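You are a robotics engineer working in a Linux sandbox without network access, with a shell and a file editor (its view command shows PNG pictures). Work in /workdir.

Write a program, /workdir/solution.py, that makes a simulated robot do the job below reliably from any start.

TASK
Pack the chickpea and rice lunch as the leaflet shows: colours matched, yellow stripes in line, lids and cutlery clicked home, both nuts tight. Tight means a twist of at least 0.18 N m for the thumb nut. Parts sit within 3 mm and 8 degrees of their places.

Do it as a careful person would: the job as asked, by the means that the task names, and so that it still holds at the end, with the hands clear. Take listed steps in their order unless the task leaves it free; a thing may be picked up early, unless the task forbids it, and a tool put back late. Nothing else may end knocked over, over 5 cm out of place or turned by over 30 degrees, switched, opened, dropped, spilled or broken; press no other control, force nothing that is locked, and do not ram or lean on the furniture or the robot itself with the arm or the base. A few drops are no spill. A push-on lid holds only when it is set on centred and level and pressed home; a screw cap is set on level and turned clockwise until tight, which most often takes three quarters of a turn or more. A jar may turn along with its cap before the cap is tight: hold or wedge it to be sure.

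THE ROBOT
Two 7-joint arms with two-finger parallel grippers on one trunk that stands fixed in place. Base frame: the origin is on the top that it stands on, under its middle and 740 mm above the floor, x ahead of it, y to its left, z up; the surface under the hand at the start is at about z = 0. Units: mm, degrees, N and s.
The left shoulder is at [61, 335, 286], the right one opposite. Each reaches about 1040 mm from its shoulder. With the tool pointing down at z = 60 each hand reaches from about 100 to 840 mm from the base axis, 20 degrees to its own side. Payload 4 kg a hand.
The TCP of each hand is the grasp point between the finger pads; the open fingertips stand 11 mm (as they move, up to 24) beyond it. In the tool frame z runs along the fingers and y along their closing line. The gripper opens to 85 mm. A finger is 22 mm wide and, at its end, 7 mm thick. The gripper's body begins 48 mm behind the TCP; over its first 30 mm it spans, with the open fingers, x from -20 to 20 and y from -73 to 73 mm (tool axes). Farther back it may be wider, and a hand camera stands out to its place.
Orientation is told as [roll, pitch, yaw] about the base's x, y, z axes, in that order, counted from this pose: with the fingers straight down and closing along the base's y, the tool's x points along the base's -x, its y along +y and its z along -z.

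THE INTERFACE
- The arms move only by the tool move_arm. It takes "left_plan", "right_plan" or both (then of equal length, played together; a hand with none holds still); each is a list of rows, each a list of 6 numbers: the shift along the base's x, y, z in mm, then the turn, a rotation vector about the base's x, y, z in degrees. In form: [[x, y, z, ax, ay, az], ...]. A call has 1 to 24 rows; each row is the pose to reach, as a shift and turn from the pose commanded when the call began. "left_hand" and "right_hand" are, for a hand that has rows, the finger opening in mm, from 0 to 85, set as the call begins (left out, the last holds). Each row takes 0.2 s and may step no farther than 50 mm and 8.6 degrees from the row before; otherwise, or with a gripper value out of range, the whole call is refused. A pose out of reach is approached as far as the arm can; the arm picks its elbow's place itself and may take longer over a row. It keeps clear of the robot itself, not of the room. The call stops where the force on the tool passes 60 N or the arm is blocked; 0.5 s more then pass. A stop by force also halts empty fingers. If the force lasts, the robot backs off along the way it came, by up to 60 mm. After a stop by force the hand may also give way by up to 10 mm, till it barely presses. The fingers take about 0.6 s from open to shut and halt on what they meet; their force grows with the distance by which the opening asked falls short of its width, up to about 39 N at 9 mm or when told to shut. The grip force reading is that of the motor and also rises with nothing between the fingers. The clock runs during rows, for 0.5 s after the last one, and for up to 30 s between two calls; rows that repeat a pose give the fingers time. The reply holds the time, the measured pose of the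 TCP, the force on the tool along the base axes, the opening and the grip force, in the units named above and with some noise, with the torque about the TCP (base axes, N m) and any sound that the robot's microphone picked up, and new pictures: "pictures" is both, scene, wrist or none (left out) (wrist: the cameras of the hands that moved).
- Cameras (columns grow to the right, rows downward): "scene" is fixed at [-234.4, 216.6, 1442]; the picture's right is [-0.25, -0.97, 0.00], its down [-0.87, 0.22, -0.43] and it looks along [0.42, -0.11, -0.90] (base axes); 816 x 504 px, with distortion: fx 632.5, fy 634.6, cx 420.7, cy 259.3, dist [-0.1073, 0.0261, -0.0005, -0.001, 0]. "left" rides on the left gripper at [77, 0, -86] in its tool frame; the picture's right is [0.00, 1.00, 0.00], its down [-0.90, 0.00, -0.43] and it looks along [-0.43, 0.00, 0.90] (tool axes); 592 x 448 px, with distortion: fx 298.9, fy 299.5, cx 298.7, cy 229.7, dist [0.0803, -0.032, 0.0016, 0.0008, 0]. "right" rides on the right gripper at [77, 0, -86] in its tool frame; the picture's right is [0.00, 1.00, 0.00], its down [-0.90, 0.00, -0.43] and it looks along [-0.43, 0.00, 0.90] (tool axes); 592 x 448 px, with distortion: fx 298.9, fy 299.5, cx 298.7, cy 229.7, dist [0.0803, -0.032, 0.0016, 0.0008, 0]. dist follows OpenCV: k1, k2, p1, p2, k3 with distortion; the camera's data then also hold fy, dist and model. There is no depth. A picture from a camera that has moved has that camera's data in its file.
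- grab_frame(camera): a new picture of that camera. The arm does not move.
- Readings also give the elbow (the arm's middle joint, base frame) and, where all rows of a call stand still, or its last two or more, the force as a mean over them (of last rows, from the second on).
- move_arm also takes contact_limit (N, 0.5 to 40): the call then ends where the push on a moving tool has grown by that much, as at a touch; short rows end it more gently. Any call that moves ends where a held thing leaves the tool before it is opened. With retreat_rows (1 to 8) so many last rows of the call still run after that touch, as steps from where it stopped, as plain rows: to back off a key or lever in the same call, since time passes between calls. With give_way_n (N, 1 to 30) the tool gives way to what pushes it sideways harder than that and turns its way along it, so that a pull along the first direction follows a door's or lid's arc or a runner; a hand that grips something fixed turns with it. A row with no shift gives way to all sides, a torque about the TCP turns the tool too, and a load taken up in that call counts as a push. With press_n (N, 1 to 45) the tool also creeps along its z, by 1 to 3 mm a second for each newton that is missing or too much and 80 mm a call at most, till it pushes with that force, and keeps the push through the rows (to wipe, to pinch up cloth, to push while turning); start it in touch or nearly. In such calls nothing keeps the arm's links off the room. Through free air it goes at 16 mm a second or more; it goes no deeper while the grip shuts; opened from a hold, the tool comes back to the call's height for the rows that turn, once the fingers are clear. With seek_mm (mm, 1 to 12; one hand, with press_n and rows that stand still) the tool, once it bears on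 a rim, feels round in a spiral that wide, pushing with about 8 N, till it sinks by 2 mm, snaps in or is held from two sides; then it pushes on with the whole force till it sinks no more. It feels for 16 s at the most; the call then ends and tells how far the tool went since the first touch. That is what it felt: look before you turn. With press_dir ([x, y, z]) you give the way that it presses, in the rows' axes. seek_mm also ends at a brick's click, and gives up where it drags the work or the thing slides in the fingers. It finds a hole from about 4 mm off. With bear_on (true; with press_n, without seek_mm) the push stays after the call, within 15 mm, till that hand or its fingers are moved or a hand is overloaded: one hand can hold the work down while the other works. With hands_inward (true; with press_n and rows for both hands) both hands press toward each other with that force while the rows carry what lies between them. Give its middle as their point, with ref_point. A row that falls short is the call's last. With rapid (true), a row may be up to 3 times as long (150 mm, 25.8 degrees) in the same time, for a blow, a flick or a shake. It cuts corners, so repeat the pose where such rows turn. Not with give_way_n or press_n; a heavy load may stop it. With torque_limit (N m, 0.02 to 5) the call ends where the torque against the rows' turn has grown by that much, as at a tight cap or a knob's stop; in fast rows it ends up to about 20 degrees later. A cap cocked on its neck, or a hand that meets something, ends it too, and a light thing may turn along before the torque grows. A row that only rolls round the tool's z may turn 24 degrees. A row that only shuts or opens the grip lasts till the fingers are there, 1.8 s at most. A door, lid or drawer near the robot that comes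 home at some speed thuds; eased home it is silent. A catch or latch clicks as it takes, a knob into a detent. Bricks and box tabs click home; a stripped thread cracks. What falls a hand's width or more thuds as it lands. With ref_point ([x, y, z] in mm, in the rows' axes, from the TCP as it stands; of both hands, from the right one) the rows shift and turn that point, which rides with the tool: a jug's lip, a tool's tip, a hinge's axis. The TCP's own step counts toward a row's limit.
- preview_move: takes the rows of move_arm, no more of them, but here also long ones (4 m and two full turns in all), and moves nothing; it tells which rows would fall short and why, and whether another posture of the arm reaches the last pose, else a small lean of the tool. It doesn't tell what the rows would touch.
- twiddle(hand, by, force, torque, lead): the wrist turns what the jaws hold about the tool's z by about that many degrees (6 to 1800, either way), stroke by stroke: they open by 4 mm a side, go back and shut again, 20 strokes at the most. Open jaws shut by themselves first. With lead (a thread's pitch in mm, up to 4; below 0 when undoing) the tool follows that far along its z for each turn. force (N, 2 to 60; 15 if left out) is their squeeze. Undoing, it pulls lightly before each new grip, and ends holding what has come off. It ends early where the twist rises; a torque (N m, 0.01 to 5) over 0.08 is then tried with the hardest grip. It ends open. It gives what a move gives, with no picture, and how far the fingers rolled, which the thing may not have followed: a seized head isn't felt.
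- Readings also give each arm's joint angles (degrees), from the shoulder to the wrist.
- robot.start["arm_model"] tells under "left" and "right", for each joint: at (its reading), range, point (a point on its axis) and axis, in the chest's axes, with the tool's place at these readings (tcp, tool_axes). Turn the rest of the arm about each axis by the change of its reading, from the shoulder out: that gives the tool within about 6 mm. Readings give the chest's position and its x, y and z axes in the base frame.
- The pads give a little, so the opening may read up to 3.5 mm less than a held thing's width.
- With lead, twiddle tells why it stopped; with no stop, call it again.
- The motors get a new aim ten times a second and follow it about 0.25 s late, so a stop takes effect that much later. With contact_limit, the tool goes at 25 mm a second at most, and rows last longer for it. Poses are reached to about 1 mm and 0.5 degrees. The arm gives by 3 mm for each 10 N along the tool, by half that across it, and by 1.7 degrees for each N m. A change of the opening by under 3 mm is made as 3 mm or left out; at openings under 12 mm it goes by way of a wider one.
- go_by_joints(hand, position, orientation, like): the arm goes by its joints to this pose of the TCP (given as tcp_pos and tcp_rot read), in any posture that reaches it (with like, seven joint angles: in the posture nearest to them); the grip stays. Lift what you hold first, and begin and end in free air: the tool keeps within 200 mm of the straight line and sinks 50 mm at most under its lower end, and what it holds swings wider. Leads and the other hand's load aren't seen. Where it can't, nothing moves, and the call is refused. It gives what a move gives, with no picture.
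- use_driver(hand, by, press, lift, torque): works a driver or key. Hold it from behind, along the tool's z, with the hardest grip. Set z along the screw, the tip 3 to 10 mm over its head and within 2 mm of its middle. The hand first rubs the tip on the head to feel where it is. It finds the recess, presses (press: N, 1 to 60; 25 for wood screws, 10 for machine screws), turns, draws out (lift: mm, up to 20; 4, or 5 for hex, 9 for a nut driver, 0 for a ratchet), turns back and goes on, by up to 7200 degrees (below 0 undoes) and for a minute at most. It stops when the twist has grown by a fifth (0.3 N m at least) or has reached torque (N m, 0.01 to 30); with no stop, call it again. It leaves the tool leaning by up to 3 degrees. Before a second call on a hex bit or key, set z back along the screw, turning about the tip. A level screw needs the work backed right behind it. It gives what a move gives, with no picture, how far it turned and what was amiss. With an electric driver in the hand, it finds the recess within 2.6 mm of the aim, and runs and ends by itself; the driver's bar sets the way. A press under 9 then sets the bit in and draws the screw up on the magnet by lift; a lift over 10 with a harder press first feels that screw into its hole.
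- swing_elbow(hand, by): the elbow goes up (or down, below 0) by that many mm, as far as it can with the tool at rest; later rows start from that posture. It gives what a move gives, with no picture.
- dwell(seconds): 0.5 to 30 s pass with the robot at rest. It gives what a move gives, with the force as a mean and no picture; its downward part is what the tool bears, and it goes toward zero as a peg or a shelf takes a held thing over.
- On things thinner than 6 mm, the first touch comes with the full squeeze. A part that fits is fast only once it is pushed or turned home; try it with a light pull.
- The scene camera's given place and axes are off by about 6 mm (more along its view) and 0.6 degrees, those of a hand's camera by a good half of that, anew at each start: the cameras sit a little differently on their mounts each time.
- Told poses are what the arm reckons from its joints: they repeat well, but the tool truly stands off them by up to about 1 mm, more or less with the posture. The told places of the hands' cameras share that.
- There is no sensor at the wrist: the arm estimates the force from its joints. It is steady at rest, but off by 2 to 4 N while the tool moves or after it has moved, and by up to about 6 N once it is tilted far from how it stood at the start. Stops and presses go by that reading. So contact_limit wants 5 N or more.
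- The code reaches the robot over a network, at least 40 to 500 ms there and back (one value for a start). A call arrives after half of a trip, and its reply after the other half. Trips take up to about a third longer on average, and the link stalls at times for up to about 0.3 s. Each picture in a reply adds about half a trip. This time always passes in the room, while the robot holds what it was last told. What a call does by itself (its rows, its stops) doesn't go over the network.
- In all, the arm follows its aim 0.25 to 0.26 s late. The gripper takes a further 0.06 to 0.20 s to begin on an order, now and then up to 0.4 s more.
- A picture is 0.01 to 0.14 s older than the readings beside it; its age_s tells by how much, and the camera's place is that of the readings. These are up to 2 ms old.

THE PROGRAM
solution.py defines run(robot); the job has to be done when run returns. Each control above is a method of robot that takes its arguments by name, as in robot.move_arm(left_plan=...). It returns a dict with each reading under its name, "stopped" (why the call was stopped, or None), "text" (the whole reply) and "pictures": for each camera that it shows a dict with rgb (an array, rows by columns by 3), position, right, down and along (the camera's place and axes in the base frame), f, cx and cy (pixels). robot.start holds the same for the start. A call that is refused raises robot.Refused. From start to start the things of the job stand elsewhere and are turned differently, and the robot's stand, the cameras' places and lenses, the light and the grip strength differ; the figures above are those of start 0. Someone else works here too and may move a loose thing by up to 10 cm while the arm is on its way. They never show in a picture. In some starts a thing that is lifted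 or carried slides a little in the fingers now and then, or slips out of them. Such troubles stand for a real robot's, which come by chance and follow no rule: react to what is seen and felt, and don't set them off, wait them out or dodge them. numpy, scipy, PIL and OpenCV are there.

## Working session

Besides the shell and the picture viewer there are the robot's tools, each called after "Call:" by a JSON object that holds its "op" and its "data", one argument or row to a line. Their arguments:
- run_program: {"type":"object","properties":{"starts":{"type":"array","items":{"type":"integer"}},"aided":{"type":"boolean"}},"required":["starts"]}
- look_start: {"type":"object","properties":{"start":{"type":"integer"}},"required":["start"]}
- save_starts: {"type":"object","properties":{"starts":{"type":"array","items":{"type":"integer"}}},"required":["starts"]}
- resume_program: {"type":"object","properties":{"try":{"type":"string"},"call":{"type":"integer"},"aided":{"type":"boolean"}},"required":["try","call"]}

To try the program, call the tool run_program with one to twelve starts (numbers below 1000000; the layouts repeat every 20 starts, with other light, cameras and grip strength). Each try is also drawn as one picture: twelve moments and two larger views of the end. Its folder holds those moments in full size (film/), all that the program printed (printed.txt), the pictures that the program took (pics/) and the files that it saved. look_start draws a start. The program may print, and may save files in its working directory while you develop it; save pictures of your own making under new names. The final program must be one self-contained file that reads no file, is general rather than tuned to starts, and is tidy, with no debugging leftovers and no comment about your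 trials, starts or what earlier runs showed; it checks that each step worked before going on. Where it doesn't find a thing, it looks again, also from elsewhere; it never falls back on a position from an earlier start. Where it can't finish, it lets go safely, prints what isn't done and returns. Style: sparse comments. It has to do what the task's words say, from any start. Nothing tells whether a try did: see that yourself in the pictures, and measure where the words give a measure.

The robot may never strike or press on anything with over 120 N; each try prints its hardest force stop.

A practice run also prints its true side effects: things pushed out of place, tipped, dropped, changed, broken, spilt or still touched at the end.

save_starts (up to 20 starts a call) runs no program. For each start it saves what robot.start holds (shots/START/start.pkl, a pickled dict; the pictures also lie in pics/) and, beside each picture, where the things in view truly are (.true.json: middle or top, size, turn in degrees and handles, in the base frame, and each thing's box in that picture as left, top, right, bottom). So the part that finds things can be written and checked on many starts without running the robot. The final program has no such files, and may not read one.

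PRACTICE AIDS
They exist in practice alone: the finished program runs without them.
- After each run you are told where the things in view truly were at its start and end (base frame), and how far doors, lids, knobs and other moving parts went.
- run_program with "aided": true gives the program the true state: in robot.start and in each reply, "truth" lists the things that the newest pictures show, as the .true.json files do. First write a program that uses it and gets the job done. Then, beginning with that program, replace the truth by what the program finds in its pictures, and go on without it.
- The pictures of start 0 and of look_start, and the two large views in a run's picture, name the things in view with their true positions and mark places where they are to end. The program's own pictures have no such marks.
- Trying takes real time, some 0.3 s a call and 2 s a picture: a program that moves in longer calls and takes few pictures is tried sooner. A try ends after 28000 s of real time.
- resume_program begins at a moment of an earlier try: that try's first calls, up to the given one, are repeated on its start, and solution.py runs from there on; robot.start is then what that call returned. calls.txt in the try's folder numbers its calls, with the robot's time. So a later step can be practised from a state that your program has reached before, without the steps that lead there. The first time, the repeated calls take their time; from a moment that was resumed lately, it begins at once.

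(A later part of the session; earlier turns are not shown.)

```bash
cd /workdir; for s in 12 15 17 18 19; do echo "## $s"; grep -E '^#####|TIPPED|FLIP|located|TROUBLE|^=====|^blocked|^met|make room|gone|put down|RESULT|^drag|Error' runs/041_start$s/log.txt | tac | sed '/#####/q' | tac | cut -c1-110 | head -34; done
```

```text
## 12
##### DROP yellow cap [442.1 122.3 169.5 y-44.1 t16.7]
TROUBLE dropped on purpose
located yellow cap (1.00 0.00 0.00) [430.7 137.5 79.2 y155.4 t4.8]
make room yellow cap []
drag yellow cap [431.6 136.8 82.6 y154.2 t2.3] [19.3 -5.2 0.0 y-0.0 t0.0] left [433.1 135.9 149.2 y60.0 t0.0] 
dragged [453.1 129.8 145.6 y59.9 t0.5] [0.8, -0.4, 3.9]
located yellow cap (1.00 0.00 0.00) [439.6 127.5 78.6 y160.9 t8.3]
make room yellow cap []
drag yellow cap [444.0 124.8 81.8 y148.0 t22.8] [5.2 -19.3 0.0 y-0.0 t0.0] left [428.9 131.4 145.1 y60.0 t0.0]
dragged [433.0 114.0 139.1 y60.0 t0.7] [-3.6, 6.9, 8.4]
gone orange cap [60.5 -548.1 5.1 y88.3 t0.8] 0.14
located yellow cap (1.00 0.00 0.00) [440.5 122.1 77.1 y164.7 t7.5]
located orange cap (1.00 0.00 0.00) [61.7 -556.3 6.5 y91.2 t3.5]
===== yellow cap 7.97 right [6.1 2.4 41.4 y14.9 t7.5] 0.00 False
make room yellow cap []
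TROUBLE the yellow cap is not where it was
located yellow cap (0.00 0.00 1.00) [437.8 124.4 96.4 y-0.4 t4.6]
make room yellow cap []
FLIP yellow cap (0.00 0.00 -1.00)
TROUBLE the yellow cap is not where it was
located yellow cap (1.00 0.00 0.00) [444.0 122.0 81.7 y167.9 t14.2]
make room yellow cap []
FLIP yellow cap (1.00 0.00 0.00)
===== yellow cap 2.89 right [20.1 0.0 30.7 y-0.0 t50.0] 0.00 False
put down yellow cap [284.9 292.0 31.3 y120.0 t34.9]
===== yellow cap 0.64 right [0.0 0.0 24.2 y-0.0 t0.0] 0.00 True
TROUBLE the yellow cap is not where it was
gone orange cap [65.6 -560.0 6.7 y92.6 t4.1] 0.04
located yellow cap (0.00 0.00 1.00) [305.8 278.5 4.9 y-0.2 t2.3]
located orange cap (0.00 0.00 1.00) [40.0 -551.2 7.6 y-0.2 t2.2]
===== yellow cap 0.82 right [0.0 0.0 25.8 y-150.0 t0.0] 0.00 True
FLIP yellow cap (0.00 0.00 -1.00)
put down yellow cap [305.4 -106.7 40.3 y-89.8 t35.2]
===== yellow cap 0.94 left [16.6 -0.0 35.8 y180.0 t30.0] 0.00 False
## 15
##### DROP blue cap [490.6 99.3 167.7 y0.2 t9.6]
TROUBLE dropped on purpose
located blue cap (0.00 0.00 1.00) [441.9 64.1 74.1 y0.7 t8.8]
make room blue cap []
FLIP blue cap (0.00 0.00 -1.00)
drag blue cap [440.9 64.2 77.2 y89.6 t8.5] [20.0 0.0 0.0 y-0.0 t0.0] left [440.7 62.4 113.3 y30.0 t0.0] 10.61
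dragged [460.1 61.6 102.5 y29.8 t0.4] [-1.8, -2.1, 5.6]
located blue cap (0.00 0.00 1.00) [453.6 64.9 75.8 y1.4 t6.5]
make room blue cap []
FLIP blue cap (0.00 0.00 -1.00)
===== blue cap 2.53 left [6.1 -3.6 26.7 y150.0 t30.0] 0.00 False
met [455.7 64.2 101.7 y59.0 t9.8] [455.6 63.9 120.9 y59.1 t9.8] [1.2, -0.9, 1.2] 
TROUBLE the fingers met something at the blue cap
located blue cap (0.00 0.00 1.00) [452.4 65.0 77.7 y-0.7 t6.5]
===== blue cap 10.77 right [0.0 0.0 24.2 y-45.0 t0.0] 6.47 False
FLIP blue cap (0.00 0.00 -1.00)
===== blue cap 2.44 left [7.1 -4.1 26.5 y150.0 t35.0] 0.00 False
put down blue cap [470.2 317.4 35.0 y119.3 t59.8]
===== blue cap 0.29 left [17.7 -0.0 34.7 y180.0 t35.0] 0.00 False
TROUBLE the blue cap is not where it was
located blue cap (0.00 0.00 1.00) [491.2 273.6 5.7 y0.9 t1.5]
## 17
##### DROP yellow cap [492.2 160.6 168.9 y31.8 t13.6]
TROUBLE dropped on purpose
located yellow cap (0.00 0.00 1.00) [496.9 187.1 76.0 y-0.2 t3.1]
make room yellow cap []
FLIP yellow cap (0.00 0.00 -1.00)
drag yellow cap [496.0 187.7 77.3 y85.5 t11.8] [-19.3 -5.2 0.0 y-0.0 t0.0] left [496.5 185.3 113.2 y60.0 t0.0]
dragged [479.1 180.1 104.0 y60.0 t0.4] [1.3, -0.5, 3.2]
located yellow cap (0.00 0.00 1.00) [483.3 183.2 74.9 y0.2 t5.5]
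===== yellow cap 5.45 left [-3.0 5.1 26.7 y-60.0 t30.0] 0.00 True
FLIP yellow cap (0.00 0.00 -1.00)
met [478.4 186.1 102.6 y-59.8 t25.3] [478.8 185.8 119.0 y-59.9 t25.4] [-0.6, -1.4, -1.7] 
TROUBLE the fingers met something at the yellow cap
located yellow cap (0.00 0.00 1.00) [484.1 183.0 76.6 y1.0 t10.1]
===== yellow cap 5.90 left [-3.0 5.1 26.7 y120.0 t30.0] 0.00 True
FLIP yellow cap (0.00 0.00 -1.00)
make room yellow cap []
===== yellow cap 7.20 left [0.0 0.0 24.2 y45.0 t0.0] 0.00 False
make room yellow cap []
===== yellow cap 2.17 left [7.1 4.1 26.5 y-150.0 t35.0] 0.00 False
met [480.3 185.3 102.6 y114.7 t19.0] [480.7 185.1 121.6 y114.8 t19.0] [-0.4, -0.3, 0.1] 
TROUBLE the fingers met something at the yellow cap
located yellow cap (0.00 0.00 1.00) [484.1 182.7 75.0 y-0.3 t2.0]
make room yellow cap []
FLIP yellow cap (0.00 0.00 -1.00)
===== yellow cap 6.84 left [0.0 0.0 24.2 y45.0 t0.0] 0.00 False
make room yellow cap []
===== yellow cap 2.40 left [7.1 4.1 26.5 y-150.0 t35.0] 0.00 False
met [480.6 185.1 102.3 y115.6 t19.3] [480.5 185.0 121.6 y115.6 t19.2] [-2.3, 0.1, -1.6] 
TROUBLE the fingers met something at the yellow cap
located yellow cap (0.00 0.00 1.00) [484.1 182.6 74.6 y-0.0 t3.1]
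make room yellow cap []
FLIP yellow cap (0.00 0.00 -1.00)
===== yellow cap 2.25 left [7.1 4.1 26.5 y-150.0 t35.0] 0.00 False
met [480.8 185.2 102.9 y114.0 t18.6] [480.7 184.6 121.2 y114.1 t18.9] [0.3, -0.8, -1.0] 
## 18
##### DROP yellow cap [429.4 108.8 162.4 y120.8 t18.2]
TROUBLE dropped on purpose
located yellow cap (0.00 0.00 1.00) [427.2 108.7 107.6 y-1.1 t4.2]
===== yellow cap 0.56 left [0.0 0.0 24.2 y120.0 t0.0] 0.00 True
RESULT yellow cap [-0.2 0.2 -0.0 y-0.0 t0.0] 0.80
===== blue cap 3.19 right [1.9 0.5 28.1 y15.0 t20.0] 0.00 True
RESULT blue cap [-0.7 -0.4 -0.0 y0.0 t0.0] 0.79
===== orange cap 3.69 right [1.4 -1.4 28.6 y135.0 t20.0] 0.00 True
met [102.3 -527.4 28.6 y135.2 t20.0] [100.0 -529.3 57.9 y134.7 t20.0] [1.2, -0.9, 2.7] 
TROUBLE the fingers met something at the orange cap
located orange cap (1.00 0.00 0.00) [109.5 -533.4 8.8 y2.9 t3.6]
===== orange cap 0.37 right [17.7 -0.0 34.6 y180.0 t35.0] 0.00 False
met [131.5 -531.4 53.2 y-176.6 t37.5] [132.4 -531.4 61.6 y-176.7 t37.2] [1.9, 0.3, 0.4] 
TROUBLE the fingers met something at the orange cap
located orange cap (1.00 0.00 0.00) [559.0 117.0 5.4 y0.6 t11.0]
make room orange cap []
FLIP orange cap (1.00 0.00 0.00)
make room orange cap []
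FLIP orange cap (1.00 0.00 0.00)
make room orange cap []
make room orange cap []
make room orange cap []
make room orange cap []
make room orange cap []
located orange cap (1.00 0.00 0.00) [559.0 117.4 2.4 y-0.1 t9.5]
make room orange cap []
located orange cap (1.00 0.00 0.00) [558.4 118.2 5.3 y1.0 t9.1]
make room orange cap []
located orange cap (1.00 0.00 0.00) [557.8 119.7 5.8 y-1.1 t10.6]
make room orange cap []
located orange cap (1.00 0.00 0.00) [559.0 117.4 4.5 y1.8 t8.7]
make room orange cap []
TROUBLE the left arm cannot get there
located orange cap (1.00 0.00 0.00) [558.4 116.9 4.4 y1.3 t10.7]
## 19
##### DROP yellow cap [438.2 35.7 120.3 y150.5 t15.1]
TROUBLE dropped on purpose
located yellow cap (1.00 0.00 0.00) [437.6 25.6 72.0 y84.1 t14.3]
make room yellow cap []
drag yellow cap [439.1 26.1 74.7 y83.9 t15.0] [5.2 19.3 0.0 y-0.0 t0.0] left [435.6 15.6 139.9 y180.0 t0.0] 4.
dragged [440.4 34.1 138.2 y179.8 t0.3] [-3.1, -1.1, 5.6]
located yellow cap (1.00 0.00 0.00) [437.0 25.3 71.6 y85.3 t13.7]
make room yellow cap []
drag yellow cap [438.3 25.9 74.5 y85.5 t13.9] [5.2 19.3 0.0 y-0.0 t0.0] left [437.1 15.8 140.0 y180.0 t0.0] 4.
dragged [442.5 33.9 138.2 y180.0 t0.1] [-0.1, 0.2, 3.9]
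located yellow cap (0.00 0.00 1.00) [438.5 25.2 94.5 y1.4 t12.1]
===== yellow cap 2.05 right [2.1 -0.0 25.8 y180.0 t10.0] 0.00 True
TROUBLE the yellow cap is not where it was
located yellow cap (1.00 0.00 0.00) [439.5 16.4 79.3 y87.6 t2.7]
make room yellow cap []
drag yellow cap [437.7 17.6 74.1 y83.6 t3.7] [19.3 5.2 0.0 y-0.0 t0.0] left [437.0 20.3 140.7 y30.0 t0.0] 6.10
dragged [457.3 25.0 138.5 y30.3 t0.3] [0.6, -2.0, 5.0]
located yellow cap (1.00 0.00 0.00) [447.1 24.4 71.9 y85.5 t12.1]
make room yellow cap []
drag yellow cap [448.2 24.6 74.4 y85.6 t12.7] [-5.2 19.3 0.0 y-0.0 t0.0] left [445.3 15.7 140.0 y180.0 t0.0] 4
dragged [440.4 34.7 138.9 y-180.0 t0.2] [-0.6, 0.7, 4.5]
located yellow cap (1.00 0.00 0.00) [439.0 22.2 74.3 y90.0 t11.7]
make room yellow cap []
drag yellow cap [438.5 24.7 75.4 y90.5 t12.7] [19.3 5.2 0.0 y-0.0 t0.0] left [438.5 15.3 141.0 y180.0 t0.0] 5.
dragged [458.9 19.9 138.2 y-179.8 t0.2] [0.3, 1.9, 6.3]
located yellow cap (1.00 0.00 0.00) [446.4 24.3 72.4 y90.3 t12.7]
make room yellow cap []
drag yellow cap [446.8 24.6 74.7 y91.0 t12.6] [19.3 5.2 0.0 y-0.0 t0.0] left [446.6 15.3 140.4 y180.0 t0.0] 4.
dragged [466.5 20.8 138.4 y-179.9 t0.2] [0.0, 0.0, 4.0]
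located yellow cap (1.00 0.00 0.00) [455.4 24.1 72.0 y90.2 t12.6]
===== yellow cap 7.08 left [5.1 -0.7 39.7 y-0.1 t12.6] 0.00 False
met [454.8 20.9 113.8 y90.5 t0.0] [454.9 20.4 131.7 y90.3 t0.1] [-1.7, 2.4, -0.7] 
TROUBLE the fingers met something at the yellow cap
located yellow cap (1.00 0.00 0.00) [455.8 23.0 73.4 y89.8 t11.9]
```

```bash
cd /workdir && ls && cat build.py && wc -l src/*.py
```

```text
base.py
build.py
cs.py
e1.py
e2.py
e3.py
ed.py
ex1.py
hs.py
hs2.py
lg.sh
lib.py
mkresume.py
mont.py
mount0.pkl
mount0b.pkl
pics
runs
sd.sh
sfm.py
shape.py
shape2.py
shots
sm.sh
solution.py
src
start0
sv.py
synth.py
t1.py
t10.py
t11.py
t12.py
t13.py
t14.py
t15.py
t16.py
t17.py
t18.py
t19.py
t2.py
t20.py
t21.py
t22.py
t23.py
t24.py
t25.py
t26.py
t27.py
t28.py
t29.py
t3.py
t30.py
t31.py
t32.py
t33.py
t34.py
t35.py
t36.py
t37.py
t38.py
t4.py
t40.py
t41.py
t42.py
t43.py
t44.py
t45.py
t46.py
t47.py
t48.py
t49.py
t5.py
t50.py
t51.py
t52.py
t53.py
t54.py
t6.py
t7.py
t8.py
t9.py
th.py
tl.py
tm.py
v
import sys,os,re
ORDER=['head','geo','parts','vis','find','arm','plan','look','job']
def source(extra=()):
    return '\n\n'.join(open(f'/workdir/src/{n}.py').read() for n in list(ORDER)+list(extra) if os.path.exists(f'/workdir/src/{n}.py'))
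if __name__=='__main__':
    s=source(sys.argv[1:])
    if not sys.argv[1:]: s=re.sub(r'(?m)^ *note\(.*\n','',s)
    compile(s,'solution.py','exec')
    open('/workdir/solution.py','w').write(s)
   250 src/arm.py
   191 src/find.py
   214 src/geo.py
    11 src/head.py
   501 src/job.py
   213 src/look.py
   105 src/parts.py
   165 src/plan.py
   252 src/vis.py
    18 src/x_drop.py
    14 src/x_fault.py
    35 src/x_lean.py
    56 src/x_log.py
    59 src/x_mech.py
    22 src/x_nut.py
    26 src/x_reach.py
    16 src/x_resume.py
    63 src/x_scramble.py
    13 src/x_survey.py
    69 src/x_tip.py
  2293 total
```

```bash
cd /workdir && cat src/head.py src/geo.py src/parts.py
```

```text
"""Packs the chickpea and rice lunch box in the order of its leaflet."""
import copy
from collections import namedtuple
from contextlib import contextmanager, suppress
from functools import lru_cache
from itertools import chain, product

import cv2
import numpy as np
from numpy.linalg import inv
from scipy.spatial.transform import Rotation
# ---------------------------------------------------------------- geometry

def shift(x=0.0, y=0.0, z=0.0):
    T = np.eye(4)
    T[:3, 3] = x, y, z
    return T


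def twist(move=(0, 0, 0), degrees=(0, 0, 0)):
    T = shift(*move)
    T[:3, :3] = cv2.Rodrigues(np.radians(np.asarray(degrees, float)))[0]
    return T


def turn(x=0.0, y=0.0, z=0.0):
    return twist(degrees=(x, y, z))


def apply(T, points):
    return np.asarray(points, float) @ T[:3, :3].T + T[:3, 3]


def rotvec(T):
    return Rotation.from_matrix(T[:3, :3]).as_rotvec(degrees=True)


def wrap(degrees, period=360.0):
    return (degrees + period / 2) % period - period / 2


def yaw_of(T):
    """Heading of a frame, read from its y axis."""
    return np.degrees(np.arctan2(-T[0, 1], T[1, 1]))


def tilt_of(T):
    return np.degrees(np.arccos(np.clip(T[2, 2], -1, 1)))


def distance(A, B):
    return np.linalg.norm(A[:3, 3] - B[:3, 3])


def angle(A, B):
    return np.linalg.norm(rotvec(A @ inv(B)))


def levelled(T, z=None):
    return shift(T[0, 3], T[1, 3], T[2, 3] if z is None else z) @ turn(z=yaw_of(T))


def rounded(length, width, radius):
    corners = []
    for k, (sx, sy) in enumerate(((1, 1), (-1, 1), (-1, -1), (1, -1))):
        a = np.radians(np.linspace(90 * k, 90 * k + 90, 13))
        corners.append(np.c_[sx * (length / 2 - radius) + radius * np.cos(a),
                             sy * (width / 2 - radius) + radius * np.sin(a)])
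    return np.vstack(corners)


def oval(length, width=None):
    a = np.radians(np.arange(0, 360, 6))
    return np.c_[length / 2 * np.cos(a), (width or length) / 2 * np.sin(a)]


FACETS = np.c_[np.cos(np.radians(np.arange(0, 360, 15))), np.sin(np.radians(np.arange(0, 360, 15)))]


class Solid:
    """A convex outline drawn out along z; with a wall it is an open cup. Without a colour it shows no edges."""

    def __init__(self, outline, low, high, colour=None, at=None, wall=0.0, floor=0.0, hole=False):
        self.outline = np.asarray(outline, float)
        self.low, self.high, self.colour = low, high, colour
        self.wall, self.floor, self.hole = wall, floor, hole
        self.at = np.eye(4) if at is None else at
        self.reach = (self.outline @ FACETS.T).max(0)
        self.middle = apply(self.at, np.r_[self.outline.mean(0), (low + high) / 2])
        self.radius = np.hypot(np.linalg.norm(self.outline - self.outline.mean(0), axis=1).max(), (high - low) / 2)
        sides = np.roll(self.outline, -1, 0) - self.outline
        length = np.linalg.norm(sides, axis=1)
        ends = np.cumsum(length)
        count = int(np.clip(ends[-1] / 3, 12, 120))
        along = (np.arange(count) + 0.5) * ends[-1] / count
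        k = np.searchsorted(ends, along)
        self.tangents = sides[k] / length[k, None]
        self.points = self.outline[k] + self.tangents * (along - ends[k] + length[k])[:, None]
        self.normals = np.c_[self.tangents[:, 1], -self.tangents[:, 0]]

    def clearance(self, pose, points):
        """Distance of the points from the solid, negative inside."""
        p = apply(inv(pose @ self.at), points)
        side = (p[:, :2] @ FACETS.T - self.reach).max(1)
        rise = np.maximum(p[:, 2] - self.high, self.low - p[:, 2])
        outer = np.hypot(np.maximum(side, 0), np.maximum(rise, 0)) + np.minimum(np.maximum(side, rise), 0)
        if self.wall:
            outer = np.maximum(outer, np.minimum(-side - self.wall, p[:, 2] - self.low - self.floor))
        return outer

    def hides(self, pose, points, eye, grow=0.0):
        """Which of the points the solid hides from the eye."""
        back = inv(pose @ self.at)
        p = apply(back, points)
        d = apply(back, eye) - p
        rate = d[:, :2] @ FACETS.T
        rate[np.abs(rate) < 1e-9] = 1e-9
        room = self.reach - p[:, :2] @ FACETS.T
        dz = np.where(np.abs(d[:, 2]) < 1e-9, 1e-9, d[:, 2])
        t0, t1 = (self.low - grow - p[:, 2]) / dz, (self.high + grow - p[:, 2]) / dz
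        first = np.maximum(np.minimum(t0, t1), 0.6 / np.linalg.norm(d, axis=1))
        last = np.minimum(np.maximum(t0, t1), 1)

        def span(offset):
            t = (room + offset) / rate
            return (np.maximum(first, np.where(rate < 0, t, -1).max(1)),
                    np.minimum(last, np.where(rate > 0, t, 2).min(1)))

        a, b = span(grow)
        if not self.wall:
            return b > a
        c, e = span(-self.wall - grow)
        sunk = np.minimum(p[:, 2] + a * dz, p[:, 2] + b * dz) < self.low + self.floor - 0.5
        return (b > a) & ((c > a + 1e-6) | (e < b - 1e-6) | sunk)

    def skin(self, step=8.0):
        rim = self.points[::max(1, int(step / 3))]
        levels = np.linspace(self.low, self.high, int(np.ceil((self.high - self.low) / step)) + 1)
        return apply(self.at, np.vstack([np.c_[rim, np.full(len(rim), z)] for z in levels]))

    def edges(self, eye):
        """Edge points that face the eye, with their tangents, outward directions and kinds."""
        eye = apply(inv(self.at), eye)
        sight = eye[:2] - self.points
        lean = (sight * self.normals).sum(1) / np.hypot(np.linalg.norm(sight, axis=1), eye[2] - self.high)
        wall = self.wall * (eye[2] > self.high)
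        pixel = np.linalg.norm(eye) / 300
        depth = lean * (self.high - self.low) / pixel
        found = []

        def add(keep, z, kind, inset=0.0, out=1, up=0):
            zero = np.zeros(keep.sum())
            found.append((np.c_[(self.points - inset * self.normals)[keep], zero + z],
                          np.c_[self.tangents[keep], zero], np.c_[out * self.normals[keep], zero + up], zero + kind))

        if self.hole:
            add(np.full(len(lean), eye[2] > self.high), self.high, CREASE, out=-1)
        else:
            for z, up in ((self.high, 1), (self.low, -1)):
                facing = up * (eye[2] - z) > 0
                add((lean <= 0) == facing, z, OUTLINE if facing else FOOT, up=up)
                if facing and up * self.at[2, 2] > 0.5 and not 0 < wall <= 2 * pixel:
                    add(depth > 3, z, CREASE)
            if wall > 2 * pixel:
                add(lean < -0.05, self.high, CREASE, wall, -1)
            if wall:
                add((lean > 0) & (depth + wall / pixel > 1.5), self.high, LIP, wall, -1)
            ray = self.outline - eye[:2]
            aim = ray.mean(0)
            if self.high - self.low > 8 and np.linalg.norm(aim) > 1 and (eye[:2] @ FACETS.T > self.reach + 2).any():
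                bearing = np.arctan2(aim[0] * ray[:, 1] - aim[1] * ray[:, 0], ray @ aim)
                z = np.arange(self.low + 2.5, self.high - 2, 3.0)
                for k, sign in ((bearing.argmax(), 1), (bearing.argmin(), -1)):
                    out = sign * np.array([-ray[k, 1], ray[k, 0], 0]) / np.linalg.norm(ray[k])
                    found.append((np.c_[np.tile(self.outline[k], (len(z), 1)), z], np.tile([0, 0, 1.0], (len(z), 1)),
                                  np.tile(out, (len(z), 1)), np.full(len(z), OUTLINE)))
        points, tangents, outward, kinds = (np.concatenate(f) for f in zip(*found))
        R = self.at[:3, :3]
        return apply(self.at, points), tangents @ R.T, outward @ R.T, kinds.astype(int)


OUTLINE, FOOT, CREASE, LIP = range(4)


def block(x0, x1, y0, y1, z0, z1, colour=None, radius=0.3):
    return Solid(rounded(x1 - x0, y1 - y0, radius), z0, z1, colour, shift((x0 + x1) / 2, (y0 + y1) / 2))


def carried(solids, frame):
    """Copies of the solids in another frame."""
    frames = {id(s.at): frame @ s.at for s in solids}
    copies = [copy.copy(s) for s in solids]
    for solid in copies:
        solid.at, solid.middle = frames[id(solid.at)], apply(frame, solid.middle)
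    return copies


def fingertip(gap):
    """How far the fingertips stand beyond the TCP."""
    return np.sqrt(57.5 ** 2 - (gap / 2 - 5.7) ** 2) - 33


@lru_cache(None)
def fingers(gap):
    """The solids of the hand that its camera can see, in the tool frame."""
    tip, half = fingertip(gap), gap / 2

    def side(profile, width):
        upright = np.array([[0, 0, 1, 0], [1, 0, 0, 0], [0, 1, 0, 0], [0, 0, 0, 1.0]])
        return [Solid(profile, -width / 2, width / 2, at=flip @ upright) for flip in (np.eye(4), turn(z=180))]

    return (side([(half, tip - 38), (half + 8, tip - 38), (half + 7, tip), (half, tip)], 22)
            + side([(half + 5, tip - 50), (half + 14, tip - 50), (half + 12, tip - 22), (half + 7, tip - 10),
                    (half + 5, tip - 10)], 16)
            + side([(half + 2, tip - 52), (half + 28, tip - 58), (half + 31, tip - 50), (half + 13, tip - 32),
                    (half + 2, tip - 38)], 28)
            + side([(8, -84), (68, -92), (half + 31, tip - 52), (half + 2, tip - 42)], 28)
            + side([(7, -84), (20, -90), (half + 14, tip - 47), (half + 2, tip - 40)], 40)
            + [block(-22, 22, -40, 40, -90, -62)])


@lru_cache(None)
def gripper(gap):
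    return fingers(gap) + [Solid(oval(78), -150, -76), Solid(oval(94), -330, -145), block(35, 106, -26, 26, -128, -66),
                           block(-58, -30, -15, 15, -128, -85), block(30, 70, -46, 46, -172, -145)]
# ---------------------------------------------------------------- the parts (origin: middle of the underside)

MAT = 6.0
ROD, ROD_TOP = 106.0, 128.0
DEEP, SHALLOW, FLOOR, PLATE, EAR = 62.0, 44.0, 4.0, 5.0, 8.0
FRAMES = {'white': -42.0, 'red': 42.0}
RINGS = {'orange': (45.0, 26.0), 'blue': (-45.0, 26.0), 'yellow': (45.0, -26.0), 'green': (-45.0, -26.0)}
CLIPS = {'black': 36.0, 'white': -36.0}
CUTLERY = ('fork', 'spoon')
CONTENTS = {'red tub': ('red', 'orange'), 'white tub': ('grain',), 'orange pot': ('orange', 'red'),
            'blue pot': ('blue', 'cream'), 'yellow pot': ('yellow', 'cream')}
# The ways in which a fallen part can lie, each turned so that the fingers close along y.
ON_END, ON_TOP, ON_SIDE = (lie @ turn(z=90) for lie in (turn(y=90), turn(y=180), turn(x=90)))
LIES = {'tub': (ON_END, ON_TOP, ON_SIDE), **dict.fromkeys(('lid', 'pot', 'cap', 'nut'), (ON_END, ON_TOP))}
TURNS = {0: range(0, 360, 15), 180: (0, 180), 360: (0,)}


def shapes(kind, colour):
    body = rounded(186, 116, 7)
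    ends = [shift(-ROD), shift(ROD)]

    def ears(height):
        return [Solid(oval(size), 0, height, 'teal', at, hole=size < 10) for size in (21.4, 7.7) for at in ends]

    if kind == 'rods':
        return [Solid(oval(5.4), 114, ROD_TOP - 0.3, 'steel', at) for at in ends]
    if kind == 'deep':
        return ([Solid(body, 0, DEEP, 'teal', wall=2.4, floor=FLOOR)]
                + [Solid(rounded(61, 106, 1), FLOOR, 10, c, shift(x), wall=3.4) for c, x in FRAMES.items()]
                + [Solid(rounded(25, 24.5, 6), 0, 10, 'teal', at) for at in ends]
                + [Solid(oval(5.4), 10, 114, None, at) for at in ends] + shapes('rods', 'steel'))
    if kind == 'shallow':
        return ([Solid(body, 0, SHALLOW, 'teal', wall=2.4, floor=FLOOR)] + ears(9.5)
                + [Solid(oval(45.4), FLOOR, 10, c, shift(*at), wall=2.8) for c, at in RINGS.items()])
    if kind == 'cover':
        return ([Solid(body, 0, PLATE - 0.3, 'teal')] + ears(EAR)
                + [block(-44.4, 44.4, -6, 6, 26, 35, 'teal', 2), block(-43, -33, -6, 6, 5, 26), block(33, 43, -6, 6, 5, 26)]
                + [block(-12, 12, -58.4, -49, 5.2, 5.6, 'yellow')]
                + [block(x - 5, x + 5, y + dy - 1.3, y + dy + 1.3, PLATE, 13.5, c)
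                   for c, y in CLIPS.items() for x in (-55, 8) for dy in (-9, 9)])
    if kind == 'tub':
        return [Solid(rounded(52, 98, 4), 0, 46, colour, wall=1.4, floor=38)]
    if kind == 'lid':
        return [Solid(rounded(57.3, 103.3, 1), 0, 12, colour)]
    if kind == 'pot':
        return [Solid(oval(38), 0, 30, colour, wall=1.2, floor=25)]
    if kind == 'cap':
        return [Solid(oval(42.6), 0, 12, colour)]
    if kind == 'nut':
        at = np.eye(4)
        return [Solid(oval(size), 4.5, 15.7, colour, at, hole=size < 10) for size in (26.5, 6.7)] + [Solid(oval(14), 0, 4.5, 'steel')]
    if kind == 'spoon':
        return [block(-65, 23, -7, 7, 3, 10, colour, 2), block(-64, 23, -6, 6, 0, 2.5),
                Solid(oval(44.5, 31), 9.5, 11, colour, shift(43.5))]
    return [block(-65, 22, -6.7, 6.7, 1.5, 10, colour, 2),
            Solid([(20, -6), (34, -11.5), (65, -11.5), (65, 11.5), (34, 11.5), (20, 6)], 2, 5, colour)]


class Part:
    def __init__(self, kind, colour):
        self.kind, self.colour = kind, colour
        self.name = kind if colour == 'teal' or kind in ('nut', *CUTLERY) else f'{colour} {kind}'
        self.pose = self.last = None
        self.lay(np.eye(4))

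    def lay(self, lie):
        """Models the part as it lies when turned like this."""
        solids = shapes(self.kind, self.colour)
        skin = apply(lie, np.vstack([s.skin() for s in solids if not s.hole and s.high - s.low > 1]))
        self.tipped = tilt_of(lie) > 1
        foot = np.r_[(skin.min(0) + skin.max(0))[:2] / 2, skin[:, 2].min()] * self.tipped
        self.lie, self.skin = shift(*-foot) @ lie, skin - foot
        self.solids = carried(solids, self.lie)
        self.height = float(self.skin[:, 2].max()) if self.tipped else solids[0].high
        self.radius = np.linalg.norm(self.skin[:, :2], axis=1).max()
        self.period = {'tub': 180, 'lid': 180, 'pot': 0, 'cap': 0, 'nut': 0}.get(self.kind, 360) if lie[0, 2] < 0.5 else 360
        self.looks = CONTENTS.get(self.name, (self.colour,))
        if self.tipped:
            self.looks = tuple({self.colour, *self.looks} - {'grain'})
        return self

    def flip(self):
        """Takes the part to lie with its top on the other side."""
        if abs(self.lie[2, 2]) < 0.5:
            self.pose = self.pose @ turn(z=180)
        else:
            self.lay(np.eye(4) if self.tipped else ON_TOP).pose = self.pose @ turn(z=90)

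    def lose(self, pose):
        self.pose, self.last = None, pose


class Assembly:
    """Parts that stand together, in the frame of the first."""

    def __init__(self, parts):
        self.colour, self.looks, self.height = parts[0].colour, parts[0].looks, parts[0].height
        self.solids = [s for part in parts for s in carried(part.solids, inv(parts[0].pose) @ part.pose)]


def kit():
    return ([Part(kind, 'teal') for kind in ('deep', 'shallow', 'cover')]
            + [Part(kind, colour) for kind in ('lid', 'tub') for colour in FRAMES]
            + [Part(kind, colour) for kind in ('cap', 'pot') for colour in RINGS]
            + [Part('spoon', 'white'), Part('fork', 'black'), Part('nut', 'black'), Part('nut', 'black')])
```

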